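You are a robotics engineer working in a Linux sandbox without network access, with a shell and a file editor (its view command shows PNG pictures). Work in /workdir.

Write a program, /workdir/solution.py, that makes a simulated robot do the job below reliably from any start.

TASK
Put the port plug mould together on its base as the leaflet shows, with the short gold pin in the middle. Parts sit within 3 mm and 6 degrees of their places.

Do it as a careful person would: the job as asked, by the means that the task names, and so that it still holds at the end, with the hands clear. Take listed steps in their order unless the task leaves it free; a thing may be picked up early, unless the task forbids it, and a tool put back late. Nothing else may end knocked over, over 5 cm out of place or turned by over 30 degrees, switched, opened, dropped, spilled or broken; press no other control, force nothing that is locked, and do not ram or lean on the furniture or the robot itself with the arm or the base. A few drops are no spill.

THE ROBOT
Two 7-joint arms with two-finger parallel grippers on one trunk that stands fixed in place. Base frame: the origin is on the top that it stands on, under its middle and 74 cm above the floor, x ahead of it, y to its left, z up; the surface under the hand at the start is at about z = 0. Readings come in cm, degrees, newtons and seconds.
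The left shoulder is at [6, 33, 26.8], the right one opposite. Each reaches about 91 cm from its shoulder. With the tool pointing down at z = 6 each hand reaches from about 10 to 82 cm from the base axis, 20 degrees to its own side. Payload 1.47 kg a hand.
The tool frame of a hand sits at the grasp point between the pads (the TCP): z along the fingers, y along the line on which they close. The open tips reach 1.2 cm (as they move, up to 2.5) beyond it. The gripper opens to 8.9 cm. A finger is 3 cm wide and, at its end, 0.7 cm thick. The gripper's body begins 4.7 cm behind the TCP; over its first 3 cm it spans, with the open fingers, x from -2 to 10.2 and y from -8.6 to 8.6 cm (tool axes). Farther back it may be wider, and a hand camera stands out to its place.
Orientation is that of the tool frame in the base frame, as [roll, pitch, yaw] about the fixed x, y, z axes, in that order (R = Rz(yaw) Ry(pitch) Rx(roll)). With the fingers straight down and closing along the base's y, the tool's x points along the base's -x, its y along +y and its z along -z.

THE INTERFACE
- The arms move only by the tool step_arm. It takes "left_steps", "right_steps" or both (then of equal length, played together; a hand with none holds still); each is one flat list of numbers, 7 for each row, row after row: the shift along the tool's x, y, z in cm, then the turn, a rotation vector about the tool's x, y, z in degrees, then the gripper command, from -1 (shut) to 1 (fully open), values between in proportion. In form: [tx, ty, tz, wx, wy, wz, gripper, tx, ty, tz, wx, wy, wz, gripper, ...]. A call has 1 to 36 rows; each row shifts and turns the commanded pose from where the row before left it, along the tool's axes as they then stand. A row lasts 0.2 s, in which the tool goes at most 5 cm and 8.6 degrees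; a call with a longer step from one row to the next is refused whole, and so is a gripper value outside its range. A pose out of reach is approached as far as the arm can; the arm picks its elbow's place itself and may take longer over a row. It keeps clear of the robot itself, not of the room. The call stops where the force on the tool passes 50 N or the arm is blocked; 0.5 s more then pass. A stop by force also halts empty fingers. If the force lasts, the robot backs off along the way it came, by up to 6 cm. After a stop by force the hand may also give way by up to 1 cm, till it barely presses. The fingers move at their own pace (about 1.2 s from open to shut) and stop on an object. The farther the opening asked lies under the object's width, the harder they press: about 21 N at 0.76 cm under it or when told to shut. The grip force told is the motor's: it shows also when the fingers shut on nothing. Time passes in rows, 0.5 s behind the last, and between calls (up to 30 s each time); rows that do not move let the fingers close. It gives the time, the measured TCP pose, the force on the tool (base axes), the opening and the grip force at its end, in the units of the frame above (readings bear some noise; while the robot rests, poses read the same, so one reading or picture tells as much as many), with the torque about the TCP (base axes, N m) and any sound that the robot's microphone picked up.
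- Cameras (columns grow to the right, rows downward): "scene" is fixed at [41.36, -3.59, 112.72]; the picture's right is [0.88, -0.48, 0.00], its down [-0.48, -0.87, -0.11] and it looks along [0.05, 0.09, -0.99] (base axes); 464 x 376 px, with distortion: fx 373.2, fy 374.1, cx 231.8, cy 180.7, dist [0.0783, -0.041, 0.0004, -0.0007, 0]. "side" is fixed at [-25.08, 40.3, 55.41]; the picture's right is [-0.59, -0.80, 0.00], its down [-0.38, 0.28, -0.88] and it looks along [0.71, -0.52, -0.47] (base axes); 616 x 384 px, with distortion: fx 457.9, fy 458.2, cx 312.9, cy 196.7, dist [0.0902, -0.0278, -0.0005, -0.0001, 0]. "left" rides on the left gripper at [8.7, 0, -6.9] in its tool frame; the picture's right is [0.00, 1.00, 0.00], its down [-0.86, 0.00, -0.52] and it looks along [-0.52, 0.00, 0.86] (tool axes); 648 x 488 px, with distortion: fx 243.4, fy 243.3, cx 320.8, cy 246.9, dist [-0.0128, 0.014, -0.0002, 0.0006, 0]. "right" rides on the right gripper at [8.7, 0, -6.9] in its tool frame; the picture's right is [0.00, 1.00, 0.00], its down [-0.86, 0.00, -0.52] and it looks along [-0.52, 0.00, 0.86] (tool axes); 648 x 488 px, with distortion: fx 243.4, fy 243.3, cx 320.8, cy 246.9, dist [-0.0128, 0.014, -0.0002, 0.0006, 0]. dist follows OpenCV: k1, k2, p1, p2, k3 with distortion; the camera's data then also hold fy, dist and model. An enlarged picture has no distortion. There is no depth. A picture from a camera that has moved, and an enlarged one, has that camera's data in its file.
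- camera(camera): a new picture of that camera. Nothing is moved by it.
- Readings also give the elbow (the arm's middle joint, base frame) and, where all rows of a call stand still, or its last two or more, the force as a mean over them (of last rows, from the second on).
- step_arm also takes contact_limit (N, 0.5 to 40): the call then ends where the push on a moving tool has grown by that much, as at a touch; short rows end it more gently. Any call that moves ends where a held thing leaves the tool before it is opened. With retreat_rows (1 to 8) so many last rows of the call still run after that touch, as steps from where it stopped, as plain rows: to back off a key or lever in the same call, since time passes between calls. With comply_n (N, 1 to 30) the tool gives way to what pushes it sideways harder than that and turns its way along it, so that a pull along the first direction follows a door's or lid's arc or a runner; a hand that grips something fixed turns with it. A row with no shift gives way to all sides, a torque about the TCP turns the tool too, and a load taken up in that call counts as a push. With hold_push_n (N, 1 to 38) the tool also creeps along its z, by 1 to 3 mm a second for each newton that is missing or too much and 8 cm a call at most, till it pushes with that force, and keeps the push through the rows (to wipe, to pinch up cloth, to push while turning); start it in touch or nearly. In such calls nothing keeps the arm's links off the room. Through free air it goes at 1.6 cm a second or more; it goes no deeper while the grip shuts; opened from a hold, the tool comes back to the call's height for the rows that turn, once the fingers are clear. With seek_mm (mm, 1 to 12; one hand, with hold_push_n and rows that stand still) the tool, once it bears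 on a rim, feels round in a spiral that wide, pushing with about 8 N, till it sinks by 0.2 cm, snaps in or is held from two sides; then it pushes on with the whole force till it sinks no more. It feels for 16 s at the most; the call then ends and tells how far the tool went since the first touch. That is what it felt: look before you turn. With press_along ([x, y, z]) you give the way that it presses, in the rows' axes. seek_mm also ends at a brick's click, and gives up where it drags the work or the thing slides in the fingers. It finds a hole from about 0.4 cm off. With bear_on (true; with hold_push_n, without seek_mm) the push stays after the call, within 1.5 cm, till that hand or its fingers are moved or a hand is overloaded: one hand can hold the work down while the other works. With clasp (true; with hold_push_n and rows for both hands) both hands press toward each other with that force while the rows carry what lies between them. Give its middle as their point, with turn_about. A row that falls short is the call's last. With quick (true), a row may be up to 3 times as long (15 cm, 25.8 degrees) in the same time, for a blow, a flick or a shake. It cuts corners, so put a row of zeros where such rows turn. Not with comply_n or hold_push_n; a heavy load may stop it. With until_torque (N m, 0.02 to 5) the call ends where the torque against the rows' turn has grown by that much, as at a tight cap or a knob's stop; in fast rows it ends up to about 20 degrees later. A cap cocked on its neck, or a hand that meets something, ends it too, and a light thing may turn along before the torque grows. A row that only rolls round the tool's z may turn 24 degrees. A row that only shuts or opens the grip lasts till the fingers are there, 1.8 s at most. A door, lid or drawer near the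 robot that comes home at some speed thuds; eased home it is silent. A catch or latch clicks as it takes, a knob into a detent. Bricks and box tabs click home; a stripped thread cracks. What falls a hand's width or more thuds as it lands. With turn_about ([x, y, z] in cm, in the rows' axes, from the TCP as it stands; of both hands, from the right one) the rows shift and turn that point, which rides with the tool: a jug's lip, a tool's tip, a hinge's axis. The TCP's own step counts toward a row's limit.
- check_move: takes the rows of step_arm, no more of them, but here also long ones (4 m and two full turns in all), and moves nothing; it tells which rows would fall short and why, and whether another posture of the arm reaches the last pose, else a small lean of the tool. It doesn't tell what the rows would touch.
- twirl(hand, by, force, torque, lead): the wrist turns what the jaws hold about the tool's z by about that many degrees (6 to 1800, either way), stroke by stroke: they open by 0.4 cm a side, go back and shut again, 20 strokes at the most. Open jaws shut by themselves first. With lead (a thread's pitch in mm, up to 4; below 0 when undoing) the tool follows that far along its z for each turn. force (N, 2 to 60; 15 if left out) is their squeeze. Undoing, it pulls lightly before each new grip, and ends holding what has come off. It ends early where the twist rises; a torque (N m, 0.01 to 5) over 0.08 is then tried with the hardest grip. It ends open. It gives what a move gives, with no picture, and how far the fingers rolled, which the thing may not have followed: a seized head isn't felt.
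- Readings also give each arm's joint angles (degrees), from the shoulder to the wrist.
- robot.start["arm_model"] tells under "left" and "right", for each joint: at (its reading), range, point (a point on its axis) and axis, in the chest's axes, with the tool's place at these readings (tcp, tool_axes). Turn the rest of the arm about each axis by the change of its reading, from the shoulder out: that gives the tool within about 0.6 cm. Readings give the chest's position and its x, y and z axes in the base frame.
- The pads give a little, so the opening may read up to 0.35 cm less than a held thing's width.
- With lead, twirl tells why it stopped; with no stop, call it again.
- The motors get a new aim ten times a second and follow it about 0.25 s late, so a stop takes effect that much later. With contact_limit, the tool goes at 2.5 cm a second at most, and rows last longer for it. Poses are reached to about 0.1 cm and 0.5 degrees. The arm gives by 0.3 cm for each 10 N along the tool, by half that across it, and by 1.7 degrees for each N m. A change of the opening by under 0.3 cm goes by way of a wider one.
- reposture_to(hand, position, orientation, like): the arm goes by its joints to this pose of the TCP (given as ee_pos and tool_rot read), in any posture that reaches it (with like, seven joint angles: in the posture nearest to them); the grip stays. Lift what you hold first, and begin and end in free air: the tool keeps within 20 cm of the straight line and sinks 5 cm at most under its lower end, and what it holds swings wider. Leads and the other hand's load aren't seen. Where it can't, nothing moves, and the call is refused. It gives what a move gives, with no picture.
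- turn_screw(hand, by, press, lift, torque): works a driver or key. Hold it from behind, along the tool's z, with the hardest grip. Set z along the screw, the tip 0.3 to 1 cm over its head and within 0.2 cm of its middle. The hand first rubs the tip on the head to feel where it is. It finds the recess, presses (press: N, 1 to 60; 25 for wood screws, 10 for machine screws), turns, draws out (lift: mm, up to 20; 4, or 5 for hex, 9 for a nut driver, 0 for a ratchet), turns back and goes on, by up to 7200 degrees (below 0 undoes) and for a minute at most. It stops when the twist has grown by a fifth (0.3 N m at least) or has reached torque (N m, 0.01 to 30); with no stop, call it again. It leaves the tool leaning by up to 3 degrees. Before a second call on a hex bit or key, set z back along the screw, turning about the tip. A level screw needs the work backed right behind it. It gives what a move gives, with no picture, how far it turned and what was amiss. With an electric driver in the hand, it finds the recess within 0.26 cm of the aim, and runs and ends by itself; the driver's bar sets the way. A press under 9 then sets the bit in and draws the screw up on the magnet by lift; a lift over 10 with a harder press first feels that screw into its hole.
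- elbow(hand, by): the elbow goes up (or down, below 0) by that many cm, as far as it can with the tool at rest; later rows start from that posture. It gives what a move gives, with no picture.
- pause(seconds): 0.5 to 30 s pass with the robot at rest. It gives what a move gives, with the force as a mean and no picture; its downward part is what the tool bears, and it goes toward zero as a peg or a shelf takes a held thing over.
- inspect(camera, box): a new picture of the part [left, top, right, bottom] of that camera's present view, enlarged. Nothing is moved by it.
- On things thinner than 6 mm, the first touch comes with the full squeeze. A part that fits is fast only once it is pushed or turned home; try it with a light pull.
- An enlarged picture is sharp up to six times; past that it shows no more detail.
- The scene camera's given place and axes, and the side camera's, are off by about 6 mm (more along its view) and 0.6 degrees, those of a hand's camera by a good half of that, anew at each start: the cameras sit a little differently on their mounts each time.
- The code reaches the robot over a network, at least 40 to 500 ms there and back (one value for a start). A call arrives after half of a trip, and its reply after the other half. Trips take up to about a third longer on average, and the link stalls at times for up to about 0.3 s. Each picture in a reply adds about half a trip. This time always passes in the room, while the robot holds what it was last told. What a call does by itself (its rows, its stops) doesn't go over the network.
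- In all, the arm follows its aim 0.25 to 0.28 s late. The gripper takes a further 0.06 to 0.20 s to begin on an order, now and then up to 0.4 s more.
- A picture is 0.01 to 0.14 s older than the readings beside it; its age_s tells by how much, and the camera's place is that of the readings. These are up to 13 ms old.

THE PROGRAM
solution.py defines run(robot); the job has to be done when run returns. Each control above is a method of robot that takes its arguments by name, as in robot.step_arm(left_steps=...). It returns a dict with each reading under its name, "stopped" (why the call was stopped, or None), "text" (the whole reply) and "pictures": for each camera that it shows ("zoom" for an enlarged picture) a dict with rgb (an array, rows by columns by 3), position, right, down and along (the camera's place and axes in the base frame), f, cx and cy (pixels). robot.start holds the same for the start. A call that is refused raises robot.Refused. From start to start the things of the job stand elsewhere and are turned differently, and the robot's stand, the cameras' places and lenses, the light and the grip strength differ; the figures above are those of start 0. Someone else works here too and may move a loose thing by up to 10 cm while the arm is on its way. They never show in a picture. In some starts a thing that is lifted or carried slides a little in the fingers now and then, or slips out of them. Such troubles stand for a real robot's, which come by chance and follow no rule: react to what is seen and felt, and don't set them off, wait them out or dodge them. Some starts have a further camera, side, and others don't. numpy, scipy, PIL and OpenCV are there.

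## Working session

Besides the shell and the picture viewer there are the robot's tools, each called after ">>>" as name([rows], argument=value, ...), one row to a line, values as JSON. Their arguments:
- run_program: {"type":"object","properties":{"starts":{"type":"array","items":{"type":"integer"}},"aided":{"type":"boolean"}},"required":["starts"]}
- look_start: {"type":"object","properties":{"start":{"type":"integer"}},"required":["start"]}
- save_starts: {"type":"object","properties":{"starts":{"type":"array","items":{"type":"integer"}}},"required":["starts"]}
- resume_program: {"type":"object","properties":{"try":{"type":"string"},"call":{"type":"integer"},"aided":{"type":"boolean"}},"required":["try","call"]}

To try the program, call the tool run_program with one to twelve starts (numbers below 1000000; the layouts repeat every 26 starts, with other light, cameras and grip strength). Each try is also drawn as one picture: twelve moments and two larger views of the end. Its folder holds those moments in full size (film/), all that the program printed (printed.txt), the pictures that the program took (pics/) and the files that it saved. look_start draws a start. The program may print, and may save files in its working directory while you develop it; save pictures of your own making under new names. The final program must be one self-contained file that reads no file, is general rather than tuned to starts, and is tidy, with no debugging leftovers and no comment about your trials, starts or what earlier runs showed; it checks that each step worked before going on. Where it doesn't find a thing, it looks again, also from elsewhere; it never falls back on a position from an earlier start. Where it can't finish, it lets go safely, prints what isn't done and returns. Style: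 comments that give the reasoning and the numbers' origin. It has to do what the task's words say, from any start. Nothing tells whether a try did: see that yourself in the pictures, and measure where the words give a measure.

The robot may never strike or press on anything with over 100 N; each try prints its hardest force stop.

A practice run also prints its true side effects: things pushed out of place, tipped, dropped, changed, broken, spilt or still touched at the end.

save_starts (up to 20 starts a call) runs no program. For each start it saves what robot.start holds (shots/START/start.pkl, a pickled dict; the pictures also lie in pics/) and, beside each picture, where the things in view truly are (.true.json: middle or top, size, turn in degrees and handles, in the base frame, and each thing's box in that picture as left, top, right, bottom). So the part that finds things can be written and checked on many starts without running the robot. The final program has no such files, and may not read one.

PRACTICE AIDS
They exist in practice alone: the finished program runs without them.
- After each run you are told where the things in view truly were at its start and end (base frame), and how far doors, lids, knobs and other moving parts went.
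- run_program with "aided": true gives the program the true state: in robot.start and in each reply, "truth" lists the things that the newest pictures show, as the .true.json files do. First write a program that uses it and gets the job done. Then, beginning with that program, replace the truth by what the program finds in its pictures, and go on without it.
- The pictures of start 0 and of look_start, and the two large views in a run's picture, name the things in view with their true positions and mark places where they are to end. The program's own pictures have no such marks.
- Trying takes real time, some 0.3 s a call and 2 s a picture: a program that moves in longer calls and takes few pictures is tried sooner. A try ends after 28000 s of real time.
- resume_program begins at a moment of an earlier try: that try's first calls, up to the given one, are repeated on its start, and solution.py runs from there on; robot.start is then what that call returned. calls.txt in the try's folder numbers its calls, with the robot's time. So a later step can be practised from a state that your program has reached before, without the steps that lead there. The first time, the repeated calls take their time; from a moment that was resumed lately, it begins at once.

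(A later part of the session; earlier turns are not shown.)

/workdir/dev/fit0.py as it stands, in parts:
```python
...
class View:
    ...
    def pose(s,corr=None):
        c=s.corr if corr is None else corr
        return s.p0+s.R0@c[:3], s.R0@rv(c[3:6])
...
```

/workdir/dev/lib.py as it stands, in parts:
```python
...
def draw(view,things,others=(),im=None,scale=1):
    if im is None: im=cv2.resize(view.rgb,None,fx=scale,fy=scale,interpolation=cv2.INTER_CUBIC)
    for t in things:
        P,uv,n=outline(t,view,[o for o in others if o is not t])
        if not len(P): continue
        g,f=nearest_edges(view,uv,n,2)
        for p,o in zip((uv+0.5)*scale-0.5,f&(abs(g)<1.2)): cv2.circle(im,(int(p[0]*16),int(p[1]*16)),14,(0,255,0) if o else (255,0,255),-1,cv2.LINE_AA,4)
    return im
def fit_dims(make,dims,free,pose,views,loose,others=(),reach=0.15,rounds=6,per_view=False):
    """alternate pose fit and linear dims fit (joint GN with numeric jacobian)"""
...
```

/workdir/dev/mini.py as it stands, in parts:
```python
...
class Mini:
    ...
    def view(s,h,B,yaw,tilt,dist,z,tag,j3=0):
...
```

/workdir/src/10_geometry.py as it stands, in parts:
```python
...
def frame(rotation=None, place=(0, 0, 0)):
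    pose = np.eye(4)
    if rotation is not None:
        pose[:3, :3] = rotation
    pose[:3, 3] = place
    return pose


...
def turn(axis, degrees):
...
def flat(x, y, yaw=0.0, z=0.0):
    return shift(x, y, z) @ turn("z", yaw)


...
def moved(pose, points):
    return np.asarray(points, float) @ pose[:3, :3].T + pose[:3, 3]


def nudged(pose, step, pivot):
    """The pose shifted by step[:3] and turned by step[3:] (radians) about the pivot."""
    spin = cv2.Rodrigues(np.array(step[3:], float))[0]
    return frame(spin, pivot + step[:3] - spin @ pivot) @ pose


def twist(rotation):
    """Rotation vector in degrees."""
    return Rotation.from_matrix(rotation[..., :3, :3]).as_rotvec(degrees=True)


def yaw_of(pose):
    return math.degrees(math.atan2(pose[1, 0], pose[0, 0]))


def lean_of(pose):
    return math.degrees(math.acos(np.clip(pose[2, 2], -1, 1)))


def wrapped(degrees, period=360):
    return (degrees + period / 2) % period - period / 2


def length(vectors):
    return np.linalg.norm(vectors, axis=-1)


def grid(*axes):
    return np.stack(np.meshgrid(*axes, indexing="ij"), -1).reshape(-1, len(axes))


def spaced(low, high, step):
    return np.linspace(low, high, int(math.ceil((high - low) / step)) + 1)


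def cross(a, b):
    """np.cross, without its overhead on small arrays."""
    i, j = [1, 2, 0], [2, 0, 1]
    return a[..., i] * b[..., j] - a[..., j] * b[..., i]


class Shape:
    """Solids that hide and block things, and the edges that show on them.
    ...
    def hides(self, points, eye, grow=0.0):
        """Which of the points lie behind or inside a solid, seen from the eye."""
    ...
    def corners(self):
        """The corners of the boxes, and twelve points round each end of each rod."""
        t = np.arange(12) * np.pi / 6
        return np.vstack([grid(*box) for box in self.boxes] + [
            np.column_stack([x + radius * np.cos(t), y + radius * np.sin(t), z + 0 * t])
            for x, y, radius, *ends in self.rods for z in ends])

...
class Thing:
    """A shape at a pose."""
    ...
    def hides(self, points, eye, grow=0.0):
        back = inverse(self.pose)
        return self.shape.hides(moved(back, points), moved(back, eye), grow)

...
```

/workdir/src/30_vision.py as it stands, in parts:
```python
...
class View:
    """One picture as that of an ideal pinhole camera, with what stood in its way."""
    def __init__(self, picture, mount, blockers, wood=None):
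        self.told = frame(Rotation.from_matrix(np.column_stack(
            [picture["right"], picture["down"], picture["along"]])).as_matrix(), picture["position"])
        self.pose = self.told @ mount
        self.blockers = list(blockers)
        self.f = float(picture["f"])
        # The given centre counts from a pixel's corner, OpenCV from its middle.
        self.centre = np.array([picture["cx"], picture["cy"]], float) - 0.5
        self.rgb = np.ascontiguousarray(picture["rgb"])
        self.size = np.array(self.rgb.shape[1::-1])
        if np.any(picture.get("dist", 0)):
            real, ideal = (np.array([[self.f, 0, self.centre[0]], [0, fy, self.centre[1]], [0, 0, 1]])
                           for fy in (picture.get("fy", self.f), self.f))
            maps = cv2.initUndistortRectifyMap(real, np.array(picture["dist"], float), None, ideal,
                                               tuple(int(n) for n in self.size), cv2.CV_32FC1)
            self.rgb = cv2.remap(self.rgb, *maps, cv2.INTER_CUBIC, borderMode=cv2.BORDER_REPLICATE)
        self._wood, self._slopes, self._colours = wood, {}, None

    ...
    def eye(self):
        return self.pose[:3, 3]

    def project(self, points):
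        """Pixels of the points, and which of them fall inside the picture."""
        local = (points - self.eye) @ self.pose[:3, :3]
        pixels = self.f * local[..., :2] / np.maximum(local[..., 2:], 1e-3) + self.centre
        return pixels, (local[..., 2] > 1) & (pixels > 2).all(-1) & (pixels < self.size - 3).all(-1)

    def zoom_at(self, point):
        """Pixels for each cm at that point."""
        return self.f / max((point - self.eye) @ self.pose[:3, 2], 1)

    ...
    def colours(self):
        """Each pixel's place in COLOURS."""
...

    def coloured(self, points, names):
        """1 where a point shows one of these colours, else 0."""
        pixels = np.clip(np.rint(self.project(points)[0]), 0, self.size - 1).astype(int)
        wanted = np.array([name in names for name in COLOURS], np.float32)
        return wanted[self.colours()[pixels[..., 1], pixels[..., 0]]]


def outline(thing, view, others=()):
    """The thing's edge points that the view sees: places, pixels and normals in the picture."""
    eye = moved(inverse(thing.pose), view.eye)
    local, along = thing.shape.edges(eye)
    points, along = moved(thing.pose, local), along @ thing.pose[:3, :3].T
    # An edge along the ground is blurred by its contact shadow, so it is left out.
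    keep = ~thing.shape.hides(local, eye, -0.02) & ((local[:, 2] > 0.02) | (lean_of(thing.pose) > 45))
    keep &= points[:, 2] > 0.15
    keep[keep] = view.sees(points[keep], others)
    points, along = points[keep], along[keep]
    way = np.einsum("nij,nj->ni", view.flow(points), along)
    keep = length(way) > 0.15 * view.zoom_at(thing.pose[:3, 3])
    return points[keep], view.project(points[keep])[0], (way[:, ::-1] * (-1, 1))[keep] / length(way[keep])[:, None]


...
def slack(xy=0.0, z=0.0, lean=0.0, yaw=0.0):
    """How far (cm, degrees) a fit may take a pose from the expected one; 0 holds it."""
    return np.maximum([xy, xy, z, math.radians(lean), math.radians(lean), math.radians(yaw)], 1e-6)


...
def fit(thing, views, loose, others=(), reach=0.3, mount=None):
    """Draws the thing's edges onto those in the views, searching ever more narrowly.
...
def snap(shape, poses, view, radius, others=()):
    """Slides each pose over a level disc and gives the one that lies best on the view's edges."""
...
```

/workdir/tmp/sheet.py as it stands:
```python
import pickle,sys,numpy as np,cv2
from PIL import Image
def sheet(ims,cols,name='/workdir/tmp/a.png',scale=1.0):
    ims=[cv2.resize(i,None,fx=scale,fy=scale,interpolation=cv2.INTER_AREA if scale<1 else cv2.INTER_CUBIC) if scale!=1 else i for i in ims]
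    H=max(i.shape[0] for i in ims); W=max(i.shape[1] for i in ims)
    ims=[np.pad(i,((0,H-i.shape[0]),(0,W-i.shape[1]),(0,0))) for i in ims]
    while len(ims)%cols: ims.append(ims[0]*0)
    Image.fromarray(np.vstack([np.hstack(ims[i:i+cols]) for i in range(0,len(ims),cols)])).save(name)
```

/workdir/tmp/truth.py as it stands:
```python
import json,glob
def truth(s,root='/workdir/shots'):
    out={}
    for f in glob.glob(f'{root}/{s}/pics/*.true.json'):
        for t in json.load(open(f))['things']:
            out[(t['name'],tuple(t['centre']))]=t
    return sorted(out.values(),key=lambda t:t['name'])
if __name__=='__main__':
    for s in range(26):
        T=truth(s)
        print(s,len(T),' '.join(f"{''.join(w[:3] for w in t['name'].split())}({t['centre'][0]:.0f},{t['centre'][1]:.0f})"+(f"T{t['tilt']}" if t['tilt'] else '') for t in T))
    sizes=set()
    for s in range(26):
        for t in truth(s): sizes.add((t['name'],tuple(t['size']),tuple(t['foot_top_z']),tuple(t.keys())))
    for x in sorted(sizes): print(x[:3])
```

View /workdir/tmp/a.png

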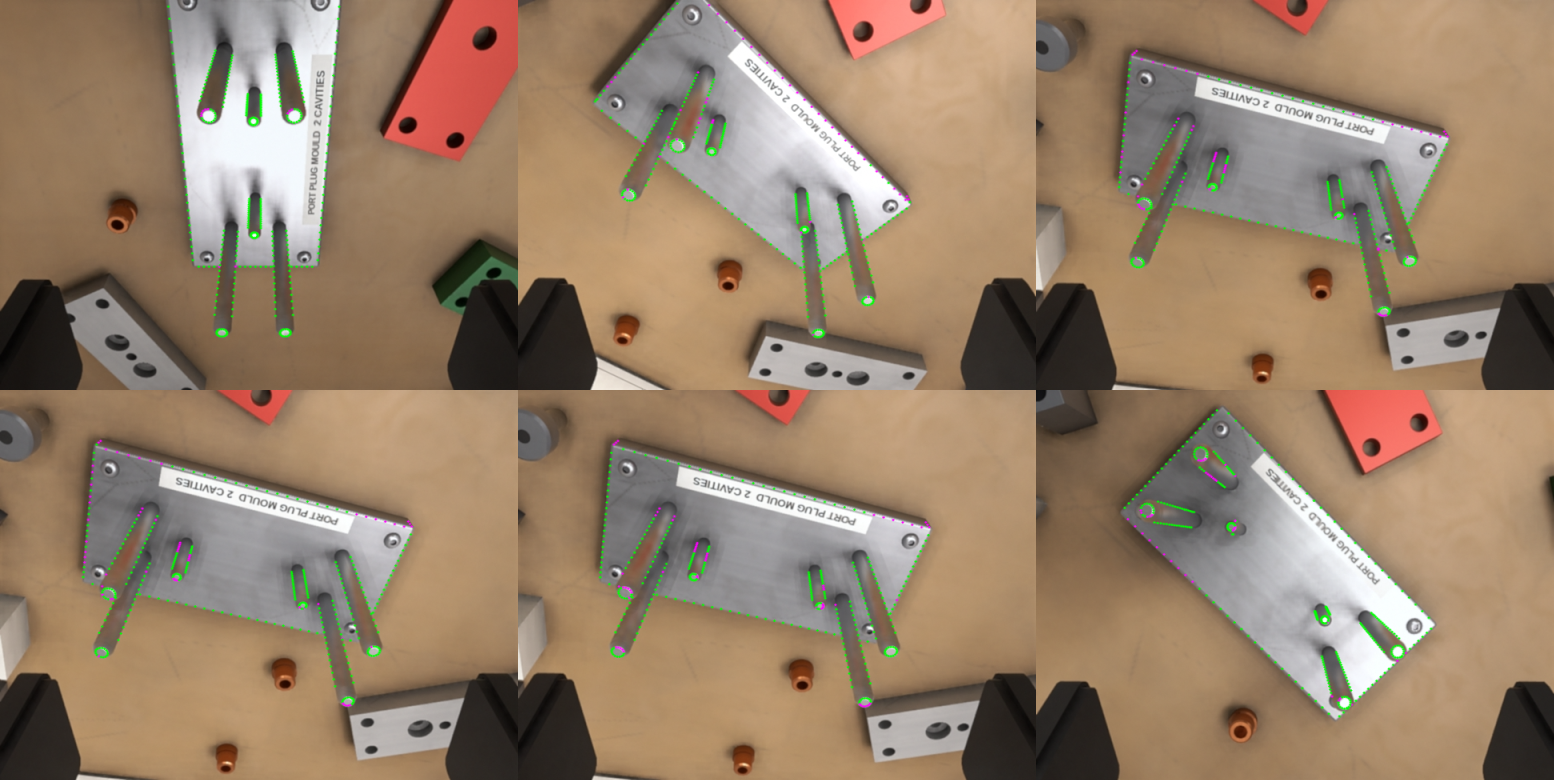

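```bash
cd /workdir; cat > tmp/t5.py <<'E'
exec(open('/workdir/dev/lib.py').read())
mount=pickle.load(open('tmp/m22.pkl','rb'))
L=pickle.load(open('runs/005_start22/log.pkl','rb'))
def views(tag): return [View(list(r['pictures'].values())[0],mount,[]) for t,r,_ in L if t==tag]
T={}
for t in truth(22): T.setdefault(t['name'],[]).append(t)
ims=[]
def crop(v,th,half=3.0):
    c=v.project(moved(th.pose,[[0,0,1.2]]))[0][0]; S=3; im=draw(v,[th],scale=S); h=int(half*v.zoom_at(th.pose[:3,3]))
    raw=cv2.resize(v.rgb,None,fx=S,fy=S,interpolation=cv2.INTER_CUBIC)
    x,y=int(c[0]),int(c[1]); return [cv2.resize(i[max(0,y-h)*S:(y+h)*S,max(0,x-h)*S:(x+h)*S],(390,390),interpolation=cv2.INTER_AREA) for i in (im,)]
def go(tag,make,D,free,half):
    V=views(tag); c=min(T[tag],key=lambda t:length(V[0].project(np.array([t['centre']]))[0][0]-[324,244]))['centre']
    p=snap(make(**D),[flat(c[0],c[1])],V[0],0.4)
    d,P=fit_dims(make,D,free,p,V,slack(0.3,0,0,0),per_view=True); print(c,[x[:3,3] for x in P])
    for v,p in zip(V,P): ims.extend(crop(v,Thing(make(**d),p),half))
def bush(R,rt,h,h0,r,dot): return Shape(rods=[(0,0,R,h0,h-0.1),(0,0,r,0,h0)],rims=[(0,0,rt,h),(0,0,dot,h),(0,0,R,h0)])
go('sprue bush',bush,dict(R=1.3,rt=1.2,h=4.6,h0=3.2,r=0.6,dot=0.35),['R','rt','h0','r','dot'],3.2)
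def ins(R,hf,r,rt,h,b): return Shape(rods=[(0,0,R,0,hf),(0,0,r,hf,h-0.1)],rims=[(0,0,rt,h),(0,0,b,h),(0,0,R,hf)])
go('core insert',ins,dict(R=1.0,hf=0.6,r=0.85,rt=0.75,h=2.0,b=0.45),['R','hf','r','rt','b'],2)
def spring(R,b,h,rt): return Shape(rods=[(0,0,R,0,h-.1)],rims=[(0,0,rt,h),(0,0,b,h)])
go('return spring',spring,dict(R=0.77,b=0.5,h=2.2,rt=0.77),['R','b','rt','h'],2)
def ring(R,b,h,rt): return Shape(rods=[(0,0,R,0,h-.1)],rims=[(0,0,rt,h),(0,0,b,h)])
go('locating ring',ring,dict(R=2.5,b=1.43,h=1.1,rt=2.45),['R','b','rt','h'],3)
sheet(ims,4)
E
python3 tmp/t5.py
```

```text
bush {'R': 1.285, 'rt': 1.145, 'h0': 3.384, 'r': 0.599, 'dot': 0.344} mad 0.11 at [35.981  5.469 -0.   ] -0.0
[36.1, 5.5, 2.3] [array([35.981,  5.469, -0.   ]), array([35.94 ,  5.458,  0.   ])]
ins {'R': 0.999, 'hf': 0.8, 'r': 0.831, 'rt': 0.703, 'b': 0.455} mad 0.17 at [55.16  -9.139  0.   ] -0.0
[55.3, -9.1, 1.0] [array([55.16 , -9.139,  0.   ]), array([55.171, -9.128, -0.   ]), array([55.142, -9.141,  0.   ])]
spring {'R': 0.756, 'b': 0.521, 'rt': 0.776, 'h': 2.209} mad 0.46 at [22.176 -2.807  0.   ] 0.0
[22.3, -2.8, 1.2] [array([22.176, -2.807,  0.   ]), array([22.184, -2.811, -0.   ])]
ring {'R': 2.444, 'b': 1.448, 'rt': 2.413, 'h': 1.314} mad 0.21 at [17.091  6.274  0.   ] 0.0
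[17.2, 6.4, 0.6] [array([17.091,  6.274,  0.   ]), array([17.264,  6.432, -0.   ]), array([17.103,  6.361, -0.   ])]
```

View /workdir/tmp/a.png

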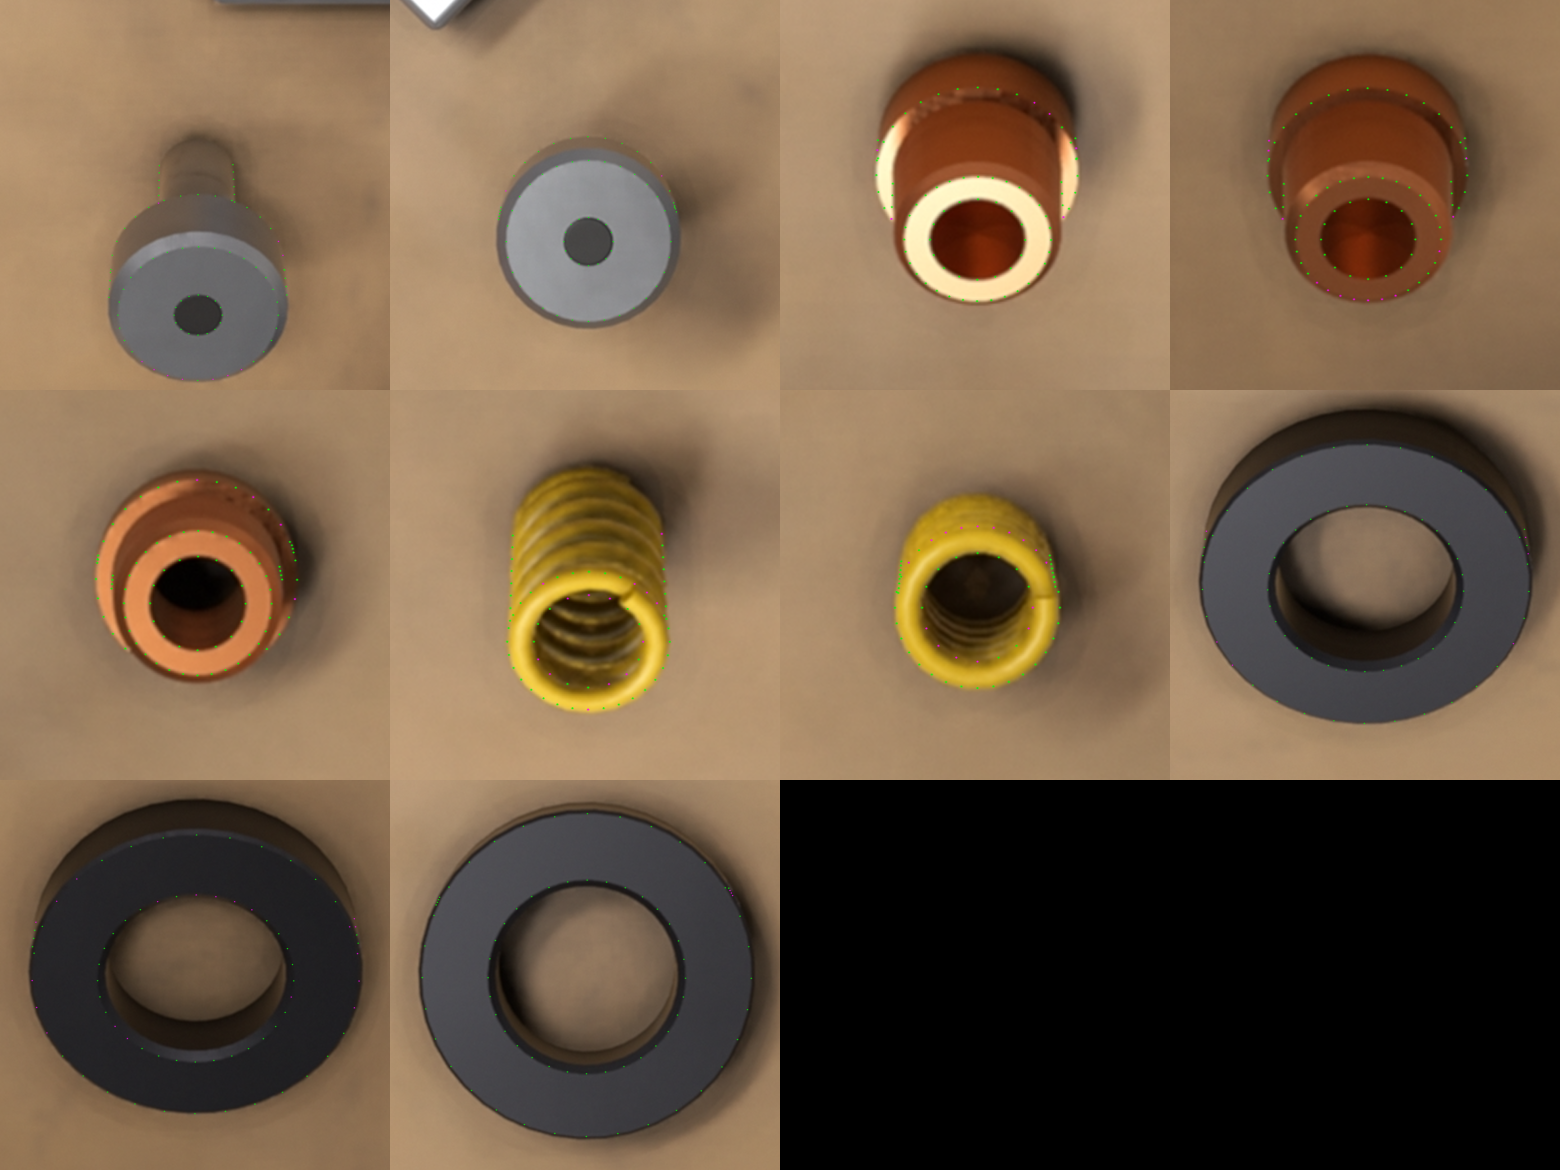

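```bash
cd /workdir; cat > src/20_parts.py <<'E'


# ---------------------------------------------------------------------------
# The kit. Sizes were measured on close pictures from a calibrated hand camera.
# Each thing's origin is the middle of its foot; x is the mould's long way.
# ---------------------------------------------------------------------------

# Tints as log(R/G), log(B/G), log brightness. WOOD is the table's usual one; the
# others are relative to the table's in the same picture, in light and in shade.
WOOD = np.array([0.21, -0.29])
COLOURS = {
    "wood": [(0, 0, 0), (0.03, -0.03, -0.6), (-0.06, 0.1, 0.1)],
    "dark": [(-0.19, 0.3, -1.0)],
    "grey": [(-0.19, 0.28, -0.2)],
    "white": [(-0.19, 0.26, 0.35)],
    "blue": [(-0.7, 0.77, 0), (-0.45, 0.6, 0)],
    "green": [(-0.72, -0.11, -0.3), (-0.45, 0.0, -0.2)],
    "red": [(0.76, 0.14, 0), (0.45, 0.2, 0)],
    "yellow": [(0.03, -0.7, 0), (0.03, -1.2, -0.2)],
    "copper": [(0.3, -0.3, -0.2), (0.6, -0.5, -0.6)],
}
METAL = ("dark", "grey", "white")
# How far a hand camera may sit off its given place: cm, then radians.
MOUNT_ERROR = np.array([0.3, 0.3, 0.5, 0.006, 0.006, 0.006])

PILLARS = [(x, y) for x in (-6.2, 6.2) for y in (-1.7, 1.7)]
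GUIDES = [(-3.7, 0), (3.7, 0)]
CAVITIES = [(-2.0, 0), (2.0, 0)]
MIDDLE = [(0, 0)]
PILLAR_TOP = 11.2


class Kind:
    """What a part looks like, and how it is held: across its y, by its top."""

    def __init__(self, name, shape, colours, width=0.0, bite=0.0):
        self.name, self.shape, self.colours = name, shape, colours
        self.width = width    # between the pads
        self.bite = bite      # how far the finger tips reach down its sides
        self.height = shape.corners()[:, 2].max()
        self.radius = length(shape.corners()[:, :2]).max()
        self.round = not len(shape.boxes)


def holes(places, radius, z):
    return [(x, y, radius, z) for x, y in places]


def plate(name, size, colours, bores, bite):
    x, y, z = size
    rims = [rim for places, radius in bores for rim in holes(places, radius, z)]
    return Kind(name, Shape([(-x / 2, x / 2, -y / 2, y / 2, 0, z)], rims=rims), colours, y, bite)


def pin(name, height, colours):
    shape = Shape(rods=[(0, 0, 0.7, 0, 0.4), (0, 0, 0.39, 0.4, height - 0.4), (0, 0, 0.22, height - 0.01, height)],
                  rims=[(0, 0, 0.7, 0.4), (0, 0, 0.23, height)])
    return Kind(name, shape, colours, 0.78, 1.9)


# The base's edges are bevelled, so its outline shows a little lower than its top.
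BASE = Kind("base", Shape(
    [(-9.94, 9.94, -4.7, 4.7, 0, 1.44)],
    rods=[(x, y, 0.49, 1.6, 10.5) for x, y in PILLARS] + [(x, y, 0.39, 1.6, 5.4) for x, y in GUIDES]
    + [(x, y, 0.29, PILLAR_TOP - 0.01, PILLAR_TOP) for x, y in PILLARS],
    rims=holes(PILLARS, 0.295, PILLAR_TOP) + holes(GUIDES, 0.23, 5.88)), METAL)
RACK_HOLES = [(x, 0) for x in (-6.75, -2.25, 2.25, 6.75)]
RACK_FLOOR = 2.6
RACK = plate("pin rack", (18.05, 4.44, 4.0), ("white", "grey"), [(RACK_HOLES, 0.75)], 0)
# The leaflet is an A3 board that leans back over its flat foot; its origin is on its front edge.
LEAFLET_LEAN = 28.5
LEAFLET = Shape([(-21, 21, 0, 30.2, -0.1, 0)])

EJECTOR = plate("ejector plate", (9.4, 5.6, 1.2), ("dark", "grey"), [(GUIDES, 0.45), (CAVITIES + MIDDLE, 0.75)], 1.0)
GOLD_PIN = pin("gold pin", 5.6, ("yellow", "copper"))
STEEL_PIN = pin("ejector pin", 6.8, METAL)
RETAINER = plate("retainer plate", (9.4, 5.6, 1.0), ("blue",), [(GUIDES + CAVITIES + MIDDLE, 0.445)], 0.82)
SPRING = Kind("spring", Shape(rods=[(0, 0, 0.76, 0, 2.15)], rims=[(0, 0, 0.77, 2.21), (0, 0, 0.52, 2.21)]),
              ("yellow",), 1.54, 1.3)
SPACER = plate("spacer block", (2.6, 5.6, 4.6), ("grey", "dark"), [([(0, -1.7), (0, 1.7)], 0.57)], 1.4)
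CORE = plate("core plate", (15, 5.6, 1.8), ("white", "grey"), [(PILLARS, 0.55), (MIDDLE, 0.44), (CAVITIES, 1.03)], 1.5)
INSERT = Kind("core insert", Shape(rods=[(0, 0, 1.0, 0, 0.8), (0, 0, 0.83, 0.8, 1.88), (0, 0, 0.69, 1.99, 2.0)],
                                   rims=[(0, 0, 1.0, 0.8), (0, 0, 0.7, 2.0), (0, 0, 0.455, 2.0)]),
              ("copper",), 1.66, 0.9)
CAVITY = plate("cavity plate", (15, 5.6, 2.2), ("green",), [(PILLARS, 0.565), (MIDDLE, 0.665)], 1.8)
COVER = plate("cover plate", (15, 5.6, 1.2), ("red",), [(PILLARS, 0.565), (MIDDLE, 0.665)], 1.0)
BUSH = Kind("sprue bush", Shape(rods=[(0, 0, 0.6, 0, 3.4), (0, 0, 1.29, 3.4, 4.46), (0, 0, 1.14, 4.59, 4.6)],
                                rims=[(0, 0, 1.29, 3.4), (0, 0, 1.15, 4.6), (0, 0, 0.345, 4.6)]),
            ("grey", "dark"), 2.6, 1.0)
RING = Kind("locating ring", Shape(rods=[(0, 0, 2.48, 0, 1.15)], rims=[(0, 0, 2.45, 1.15), (0, 0, 1.46, 1.15)]),
            ("dark", "grey"), 5.0, 0.95)

# The leaflet's order, and each part's seat on the base: x, and the height of its foot.
# The gold pin goes in before the longer two, which would stand in the fingers' way.
STEPS = [
    (EJECTOR, 0, 1.6),
    (GOLD_PIN, 0, 2.4), (STEEL_PIN, -2.0, 2.4), (STEEL_PIN, 2.0, 2.4),
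    (RETAINER, 0, 2.8),
    (SPRING, -3.7, 3.8), (SPRING, 3.7, 3.8),
    (SPACER, -6.2, 1.6), (SPACER, 6.2, 1.6),
    (CORE, 0, 6.2),
    (INSERT, -2.0, 7.2), (INSERT, 2.0, 7.2),
    (CAVITY, 0, 8.0),
    (COVER, 0, 10.2),
    (BUSH, 0, 8.0),
    (RING, 0, 11.4),
]
E
cat > src/25_body.py <<'E'


# ---------------------------------------------------------------------------
# The robot's body, measured on pictures of it from the fixed cameras
# ---------------------------------------------------------------------------

HANDS = ("left", "right")
FULL_OPENING = 8.88
WRIST = 24.7    # from the TCP back to the flange's axis crossing
# Balls that cover the right arm with all joints at 0 (the left is its mirror image):
# the link they ride on (0 is the fixed foot), x, y, z from the shoulder, radius.
ARM_BALLS = np.array([
    (0, 0, 0, -24, 6.3), (0, 0, 0, -19, 5.4), (0, 0, 0, -14, 5.4), (0, 0, 0, -8, 5.4),
    (1, 0, 0, 0, 5.5), (1, 0, -2, 0, 5.5),
    (2, 0, 7.5, 0, 5.5), (2, 0, 7, 5, 5.2), (2, 0, 4, 10, 5), (2, 0, 8, 14, 4.2), (2, 0, 0, 14, 5),
    (3, 0, 0, 20, 5), (3, 2.5, 0, 25, 5), (3, 5.25, 0, 29.3, 5), (3, 5.25, 2, 29.3, 5),
    (4, 5.25, -7, 29.3, 5), (4, 3, -6.5, 34, 5), (4, -2.5, 0, 36, 4.8), (4, -1, -3, 39, 4.5), (4, -2.5, 0, 43, 4.5),
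    (5, -2.5, 0, 48, 4.5), (5, -2.5, -3, 52, 4), (5, -2.5, -7, 57, 3.2), (5, -2.5, -7, 63.5, 3.8),
    (6, -2.5, 0, 63.5, 4.8), (6, -10.1, 0, 63.5, 4.8), (6, -10.1, 0, 69, 4.8),
    (7, -10.1, 0, 75, 5)])
# Between the arms stands a mast on a round foot and a bracket; it leans away from the table.
MAST = Shape([(-11, 7, -3.2, 3.2, 7.5, 12.5)], rods=[(0, 0, 5.2, 0, 5.5), (0, 0, 3, 5.5, 7.5)],
             balls=[(-0.27 * rise, 0, 11 + rise, 2.4 + 0.04 * rise) for rise in range(0, 75, 3)])


def finger_tips(opening):
    """How far the tips reach beyond the TCP: each finger swings on a 5.5 cm link."""
    return math.sqrt(5.5 ** 2 - (opening / 2 - 0.9) ** 2) - 2.97


def gripper(opening):
    """The hand's shape in the tool frame."""
    y, tip = opening / 2, finger_tips(opening)
    finger = [(-1.6, 1.6, y, y + 0.7, tip - 4.1, tip),                    # pad
              (-0.9, 0.9, y + 0.7, y + 1.3, tip - 4.1, tip - 0.9),        # its back
              (-1.5, 1.5, y + 0.3, y + 2.5, tip - 5.6, tip - 3.7),        # knuckles
              (-1.5, 1.5, y + 0.3, y + 3.9, tip - 8.5, tip - 5.2)]
    mirrored = [(x0, x1, -y1, -y0, z0, z1) for x0, x1, y0, y1, z0, z1 in finger]
    body = [(-2.0, 2.0, -5.0, 5.0, -7.7, -4.7), (-3.0, 3.0, -5.6, 5.6, -10.5, -7.7), (-3.8, 3.8, -5.6, 5.6, -17, -10.5),
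            (-5.7, -3.6, -1.7, 1.7, -12.6, -8.2), (3.0, 8.0, -1.2, 1.2, -12.6, -8.4),    # a plug, the camera's strut
            (7.6, 8.6, -1.25, 1.25, -9.6, -7.0), (8.6, 11.0, -1.25, 1.25, -9.6, -6.3)]   # the camera
    return Shape(finger + mirrored + body)


def fingers_and_nose(opening):
    """The part of the hand that its own camera can see."""
    return Shape(gripper(opening).boxes[:9])


class Chain:
    """One arm's kinematics, for many postures at once (n x 7 joint angles)."""

    def __init__(self, start, hand):
        model = start["arm_model"][hand]
        chest = frame(np.array(start["chest axes"], float).T, start["chest position"])
        self.at, self.range = np.array(model["at"], float), np.array(model["range"], float)
        self.points = moved(chest, model["point"])
        self.axes = np.array(model["axis"]) @ chest[:3, :3].T
        self.axes /= length(self.axes)[:, None]
        self.skews = np.array([np.cross(np.eye(3), axis) for axis in self.axes])
        self.rest = chest @ frame(Rotation.from_matrix(np.array(model["tool_axes"]).T).as_matrix(), model["tcp"])
        self.shoulder, self.side = self.points[0], 1 if hand == "right" else -1
        self.link_of, self.radii = ARM_BALLS[:, 0].astype(int), ARM_BALLS[:, 4]
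        centres = np.column_stack([ARM_BALLS[:, 1:4] * (1, self.side, 1) + self.shoulder, np.ones(len(ARM_BALLS))])
        self.centres = np.linalg.solve(self.links(np.zeros((1, 7)))[0, self.link_of], centres[..., None])

    def links(self, postures):
        """How the foot and each link have moved from where the model describes them."""
        angles = np.radians(postures - self.at)[..., None, None]
        joints = np.tile(np.eye(4), (len(postures), 8, 1, 1))
        spins = np.eye(3) + np.sin(angles) * self.skews + (1 - np.cos(angles)) * (self.skews @ self.skews)
        joints[:, 1:, :3, :3] = spins
        joints[:, 1:, :3, 3] = self.points - (spins @ self.points[..., None])[..., 0]
        for i in range(2, 8):
            joints[:, i] = joints[:, i - 1] @ joints[:, i]
        return joints

    def tools(self, postures):
        return self.links(postures)[:, 7] @ self.rest

    def balls(self, postures):
        return (self.links(postures)[:, self.link_of] @ self.centres)[..., :3, 0]

    def solve(self, goals, postures, swivel=True):
        """Postures near the given ones that reach the goals, and which of them do.

        Without swivel the third joint stays as given, which settles the elbow's place.
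        """
        postures = np.array(postures, float)
        busy = np.arange(len(postures))
        # Stay 8 degrees off the joints' ends, where the controller swings the elbow about.
        low, high = self.range[:, 0] + 8, self.range[:, 1] - 8
        for _ in range(40):
            links = self.links(postures[busy])
            tools = links[:, 7] @ self.rest
            # A radian weighs as much as 30 cm, about the hand's length.
            errors = np.hstack([goals[busy, :3, 3] - tools[:, :3, 3],
                                30 * np.radians(twist(goals[busy, :3, :3] @ tools[:, :3, :3].transpose(0, 2, 1)))])
            open_ = length(errors) > 0.02
            busy, links, tools, errors = busy[open_], links[open_, :7], tools[open_], errors[open_]
            if not len(busy):
                break
            axes = (links[..., :3, :3] @ self.axes[..., None])[..., 0]
            points = (links[..., :3, :3] @ self.points[..., None])[..., 0] + links[..., :3, 3]
            effect = np.concatenate([cross(axes, tools[:, None, :3, 3] - points), 30 * axes], 2)
            effect[:, 2] *= swivel
            steps = (effect @ np.linalg.solve(effect.transpose(0, 2, 1) @ effect + np.eye(6), errors[..., None]))[..., 0]
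            steps /= np.maximum(1, np.abs(steps).max(1, keepdims=True) / 0.4)
            postures[busy] = np.clip(postures[busy] + np.degrees(steps), low, high)
        return postures, ~np.isin(np.arange(len(postures)), busy)

    def guesses(self, goals, swivel):
        """Elbow-up postures that face the goals, to start solving from."""
        wrists = goals[:, :3, 3] - WRIST * goals[:, :3, 2] - self.shoulder
        facing = np.degrees(np.arctan2(wrists[:, 1], wrists[:, 0]))
        # The last joint reads 0 with the camera on the hand's far side; the tool's y tells its heading.
        heading = np.degrees(np.arctan2(goals[:, 0, 1], -goals[:, 1, 1]))
        out = length(wrists[:, :2])
        postures = np.zeros((len(goals), 7))
        postures[:, 0] = facing * self.side - swivel
        postures[:, 1] = np.interp(out, (10, 40, 70), (-45, 0, 60))
        postures[:, 2] = swivel
        postures[:, 3] = np.interp(out, (10, 40, 70), (165, 125, 50))
        postures[:, 5] = 60
        postures[:, 6] = wrapped(facing - heading) * self.side
        return postures
E
cat > tmp/t6.py <<'E'
exec(open('/workdir/dev/lib.py').read())
d=pickle.load(open('shots/5/start.pkl','rb'))
for h in HANDS:
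    C=Chain(d,h); q=np.array([d[h+'_joint angles']]); T=C.tools(q); print(q,T[0,:3,3],d[h+'_ee_pos'],C.guesses(T,0))
    G=np.array([flat(x,y*C.side*-1,a,z)@np.diag([-1,1,-1,1]) for x,y,a,z in [(15,10,0,4),(30,0,90,4),(50,0,180,4),(50,0,0,20),(70,10,180,4),(76,30,180,4),(76,30,180,20)]])
    t=time.time(); q,ok=C.solve(G,C.guesses(G,0),False); print(np.c_[q,ok].round(0),C.guesses(G,0).round(0),time.time()-t)
E
python3 tmp/t6.py
```

```text
[[  82.5  -47.1  -43.8  120.7  -30.6   96.1 -134.3]] [38.552 25.607 35.148] [38.57, 25.63, 35.11] [[  12.744   -9.948    0.     133.842    0.      60.    -167.301]]
[[  69.  -19.    0.  173.    0.   26. -111.    0.]
 [  54.    9.    0.  142.    0.   29.  -36.    1.]
 [  37.   30.    0.  109.    0.   41.   37.    1.]
 [  37.   17.    0.  101.    0.   63. -143.    1.]
 [  20.   55.    0.   66.    0.   59.   20.    1.]
 [   2.   61.    0.   54.    0.   65.    2.    1.]
 [   2.   64.    0.   23.    0.   93.    2.    0.]] [[  69.  -23.    0.  145.    0.   60. -111.]
 [  54.    2.    0.  123.    0.   60.  -36.]
 [  37.   30.    0.   88.    0.   60.   37.]
 [  37.   30.    0.   88.    0.   60. -143.]
 [  20.   56.    0.   55.    0.   60.   20.]
 [   2.   60.    0.   50.    0.   60.    2.]
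 [   2.   60.    0.   50.    0.   60.    2.]] 0.009659290313720703
[[  54.4  -18.9  -16.   110.2   -5.1   88.  -140.7]] [ 37.414 -11.48   38.021] [37.43, -11.52, 38.0] [[  34.401   -2.909    0.     127.586    0.      60.    -145.699]]
[[  69.  -19.    0.  173.   -0.   26. -111.    0.]
 [  54.    9.    0.  142.   -0.   29.  144.    1.]
 [  37.   30.    0.  109.   -0.   41.   37.    1.]
 [  37.   17.    0.  101.   -0.   63. -143.    1.]
 [  20.   55.    0.   66.   -0.   59.   20.    1.]
 [   2.   61.    0.   54.   -0.   65.    2.    1.]
 [   2.   64.    0.   23.   -0.   93.    2.    0.]] [[  69.  -23.    0.  145.    0.   60. -111.]
 [  54.    2.    0.  123.    0.   60.  144.]
 [  37.   30.    0.   88.    0.   60.   37.]
 [  37.   30.    0.   88.    0.   60. -143.]
 [  20.   56.    0.   55.    0.   60.   20.]
 [   2.   60.    0.   50.    0.   60.    2.]
 [   2.   60.    0.   50.    0.   60.    2.]] 0.007514476776123047
```

```bash
cd /workdir; python3 - <<'E'
import re
p='src/30_vision.py'; s=open(p).read()
old=s[s.index('    def coloured(self'):s.index('def outline(')]
new='''    def coloured(self, points, names):
        """1 where a point shows one of these colours, 0 where another, NaN where it's unseen."""
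        if self._covered is None:
            # One ray for each square of 6 pixels tells where the robot or the leaflet is in the way.
            rows, columns = (np.arange(2.5, n + 3, 6) for n in self.size[::-1])
            rays = np.insert((grid(rows, columns)[:, ::-1] - self.centre) / self.f, 2, 1, axis=1) @ self.pose[:3, :3].T
            ends = self.eye + rays * (self.eye[2] / np.maximum(-rays[:, 2:], 0.2))
            self._covered = np.zeros(len(ends), bool)
            for thing in self.blockers:
                self._covered[~self._covered] = thing.hides(ends[~self._covered], self.eye, 0.2)
            self._covered = self._covered.reshape(len(rows), -1)
        pixels, inside = self.project(points)
        x, y = np.moveaxis(np.clip(np.rint(pixels), 0, self.size - 1).astype(int), -1, 0)
        wanted = np.array([name in names for name in COLOURS], np.float32)
        return np.where(inside & ~self._covered[y // 6, x // 6], wanted[self.colours()[y, x]], np.float32(np.nan))


'''
s=s.replace(old,new).replace("self._wood, self._slopes, self._colours = wood, {}, None","self._wood, self._slopes, self._colours, self._covered = wood, {}, None, None")
s+='''

def spots(kind, rest, view, low, high, most):
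    """The level poses between low and high where the view shows a patch of the kind's colours and size.

    rest is the attitude in which it stands or lies on the table.
    """
    corners = moved(rest, kind.shape.corners())
    top = BASE.shape.boxes[0, 2, 1] if kind is BASE else corners[:, 2].max()
    upright_round = kind.round and lean_of(rest) < 1
    if kind.round and not upright_round:
        top /= 2
    cell = 0.25 if kind.radius < 3 else 0.5
    xs, ys = (np.arange(a, b, cell) for a, b in zip(low, high))
    patch = view.coloured(grid(xs, ys, [top]), kind.colours).reshape(len(xs), len(ys))
    half = int((length(corners[:, :2]).max() + 1.5) / cell)
    best, best_yaw = np.zeros(patch.shape, np.float32), np.zeros(patch.shape)
    for yaw in [0] if upright_round else range(0, 360 if kind.round else 180, 15):
        inside = np.zeros((2 * half + 1,) * 2, np.uint8)
        hull = cv2.convexHull(np.rint(moved(turn("z", yaw), corners)[:, 1::-1] / cell + half).astype(np.int32))
        cv2.fillConvexPoly(inside, hull, 1)
        around = cv2.dilate(inside, np.ones((5, 5), np.uint8)) - inside
        # What is unseen counts a little against the patch, so a half hidden thing still shows.
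        score = (cv2.filter2D(np.nan_to_num(patch, nan=0.3), -1, inside / inside.sum())
                 - 0.8 * cv2.filter2D(np.nan_to_num(patch, nan=0.4), -1, around / around.sum()))
        best_yaw[score > best] = yaw
        best = np.maximum(best, score)
    found = []
    while len(found) < most and best.max() > 0.2:
        i, j = np.unravel_index(best.argmax(), best.shape)
        found.append(flat(xs[i], ys[j], best_yaw[i, j]) @ rest)
        cv2.circle(best, (int(j), int(i)), int(max(1.5, kind.radius / 2) / cell), 0, -1)
    return found


def settle(kind, pose, view, others=(), radius=2.0, swing=15):
    """From a rough pose on the table to a fitted one."""
    turns = [0] if kind.round and lean_of(pose) < 1 else spaced(-swing, swing, 30 / max(kind.radius, 4))
    poses = [nudged(pose, np.radians([0, 0, 0, 0, 0, a]), pose[:3, 3]) for a in turns]
    pose = snap(kind.shape, poses, view, radius, others)
    return fit(Thing(kind.shape, pose), [view], slack(xy=0.5, yaw=5 * (len(poses) > 1)), others, min(0.3, radius / 2))
'''
open(p,'w').write(s)
E
cat >> dev/lib.py <<'E'
def body(d,chains,r=None,own=None):
    r=r or d; out=[Thing(MAST)]
    for h in HANDS:
        q=np.array([r[h+'_joint angles']]); T=frame(Rotation.from_euler('xyz',r[h+'_tool_rot'],degrees=True).as_matrix(),r[h+'_ee_pos'])
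        out.append(Thing(Shape(balls=np.c_[chains[h].balls(q)[0],chains[h].radii])))
        out.append(Thing((fingers_and_nose if h==own else gripper)(r[h+'_gripper_width']),T))
    return out
def start_views(s):
    d=pickle.load(open(f'/workdir/shots/{s}/start.pkl','rb')); C={h:Chain(d,h) for h in HANDS}
    return d,C,{c:View(p,np.eye(4),body(d,C,own=c)) for c,p in d['pictures'].items()}
PAL=np.array([(170,130,90),(30,30,30),(128,128,128),(240,240,240),(0,80,255),(0,160,0),(255,0,0),(255,255,0),(255,110,0)],np.uint8)
E
cat > tmp/t7.py <<'E'
exec(open('/workdir/dev/lib.py').read())
ims=[];out={}
for s in range(26):
    t=time.time(); d,C,V=start_views(s); res=[]
    for c,v in V.items():
        F=[settle(BASE,p,v) for p in spots(BASE,np.eye(4),v,(10,-45),(85,45),3)]
        if F:
            f=max(F,key=lambda f:f.share*min(1,f.count/250)); res.append((c,f))
    print(s,' | '.join(f'{c} {f.pose[:2,3].round(1)} {yaw_of(f.pose):.0f} {f.share:.2f} {f.count}' for c,f in res),round(time.time()-t,1))
    out[s]=max([f for c,f in res if c in HANDS],key=lambda f:f.share*min(1,f.count/250)).pose
    if s in(3,16,22):
        for c,v in V.items():
            v.coloured(np.zeros((1,3)),()); m=cv2.resize(v._covered.astype(np.uint8),None,fx=6,fy=6,interpolation=0)[:v.size[1],:v.size[0]]
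            im=v.rgb.copy(); cv2.drawContours(im,cv2.findContours(m,cv2.RETR_LIST,1)[0],-1,(255,0,255),1)
            ims+=[im,PAL[v.colours()]]
pickle.dump(out,open('tmp/bases.pkl','wb'))
sheet(ims,4,scale=0.55)
E
python3 tmp/t7.py
```

```text
0 scene [49.3  2. ] -0 0.68 246 | right [49.1  0.4] 1 0.82 414 | left [49.   0.6] 0 0.86 387 | side [50.3  0.7] 1 0.81 334 1.9
1 scene [ 33.1 -44.6] -0 0.26 354 | right [40.5 -1. ] 0 0.72 416 | left [40.6 -0.5] 0 0.94 401 | side [41.2  0.2] -0 0.78 383 1.8
2 scene [51.1  0.2] -0 0.81 421 | right [51.2 -0.5] 0 0.82 413 | left [50.4 -0.4] 0 0.83 389 | side [49.4 -0.5] 0 0.76 391 1.9
3 scene [48.7  1.5] 0 0.81 382 | right [49.   0.6] 0 0.85 394 | left [49.3  1. ] -0 0.80 412 | side [49.2 -0.2] -0 0.78 364 1.9
4 scene [40.3  0.1] 1 0.76 423 | right [40.8 -0.9] 2 0.59 404 | left [41.1 -0.6] 0 0.93 416 | side [40.2 -0.6] 0 0.74 374 2.0
5 scene [48.3 -0. ] 0 0.77 420 | right [49.5  0.3] -0 0.82 376 | left [49.   0.3] 1 0.83 413 | side [49.1  0.7] -0 0.76 390 1.8
6 scene [48.  -0.1] -0 0.73 218 | right [49.7  0.5] -0 0.92 390 | left [49.2  0.7] 0 0.85 363 | side [49.6  0.1] 0 0.83 352 1.8
7 scene [49.8  1. ] 0 0.77 403 | right [50.5 -0.8] 0 0.80 400 | left [50.6 -0.5] 0 0.88 414 | side [51.8 -1.2] -0 0.63 383 1.9
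8 scene [40.  -0.8] -0 0.67 202 | right [40.6 -0.6] -0 0.68 415 | left [40.5  0.1] -0 0.77 416 | side [40.5 -0.3] -0 0.70 366 1.9
9 scene [37.9 44.2] 1 0.22 281 | right [39.1  0.8] -0 0.85 413 | left [39.4  0.9] 0 0.88 416 | side [37.7  0.7] 0 0.79 339 1.9
10 scene [49.7  0.3] 1 0.75 419 | right [49.3  0.8] 0 0.88 369 | left [50.   0.2] -0 0.87 389 | side [49.8  0.7] 0 0.79 389 2.0
11 scene [40.1 -0.9] -0 0.78 406 | right [38.7  0.5] -1 0.77 417 | left [39.5  0.6] 0 0.80 403 | side [40.2  0.1] 0 0.77 369 1.8
12 scene [48.4 -0.2] -1 0.74 418 | right [49.   1.1] 0 0.84 394 | left [49.4  0.7] 0 0.86 341 | side [48.4  0.2] -0 0.76 421 1.9
13 scene [48.2 -1. ] 0 0.73 423 | right [50.1  0.6] 0 0.87 368 | left [49.1  0.8] -0 0.87 413 | side [ 65.9 -31.9] 157 0.43 366 1.9
14 scene [40.3 -1.3] 0 0.83 421 | right [40.2 -0.2] -1 0.74 405 | left [40.5 -0.9] 0 0.80 415 | side [38.8  2.3] 1 0.66 395 2.0
15 scene [49.2  1.1] 0 0.87 367 | right [49.2  0.7] -0 0.89 361 | left [49.4  0.4] 0 0.81 405 | side [50.   0.1] -0 0.68 386 1.8
16 scene [34.4 15.3] 45 0.82 420 | right [34.6 14.6] 45 0.83 390 | left [35.1 14.6] 45 0.70 224 | side [34.7 14.6] 44 0.78 332 1.8
17 scene [40.2 -0.1] 0 0.77 423 | right [40.   0.4] 0 0.89 414 | left [40.2  0.4] 1 0.85 416 | side [60.  45.1] 7 0.36 358 1.9
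18 scene [33.9 14.5] 45 0.77 421 | right [34.9 14.1] 45 0.93 414 | left [34.8 13.3] 45 0.70 238 | side [60.7 -0.3] 44 0.33 370 1.9
19 scene [49.2 -0.5] 0 0.77 419 | right [50.1  0.7] 0 0.90 356 | left [49.9  0.7] 0 0.92 367 | side [66.4 42.2] -1 0.20 383 1.9
20 scene [34.9 14.9] 45 0.79 423 | right [35.1 14.3] 45 0.94 348 | left [34.2 13.8] 44 0.73 350 | side [41.4 -6.4] 23 0.35 358 1.8
21 scene [49.9 -0.9] 0 0.77 421 | right [50.4 -1.1] -0 0.73 410 | left [50.8 -0.5] -0 0.86 385 | side [51.8 -0.9] 0 0.75 387 1.9
22 scene [48.6  0.2] -1 0.66 411 | right [49.3  0.7] -0 0.84 373 | left [48.8  0.4] 0 0.80 338 | side [50.   0.5] -0 0.84 405 1.8
23 scene [39.6 -0.9] 1 0.68 415 | right [39.8  0.8] -0 0.85 401 | left [56.  44.4] 0 0.16 414 | side [40.3  0. ] -0 0.81 396 1.9
24 scene [34.6 14.6] 45 0.78 421 | right [34.8 14.2] 45 0.96 409 | left [34.8 14. ] 45 0.81 230 | side [34.2 13.3] 45 0.71 407 1.8
25 scene [48.5  1.5] 0 0.81 383 | right [49.7  0.4] -0 0.86 398 | left [49.3  0.8] 0 0.88 337 | side [50.2  0.7] 0 0.73 350 1.7
```

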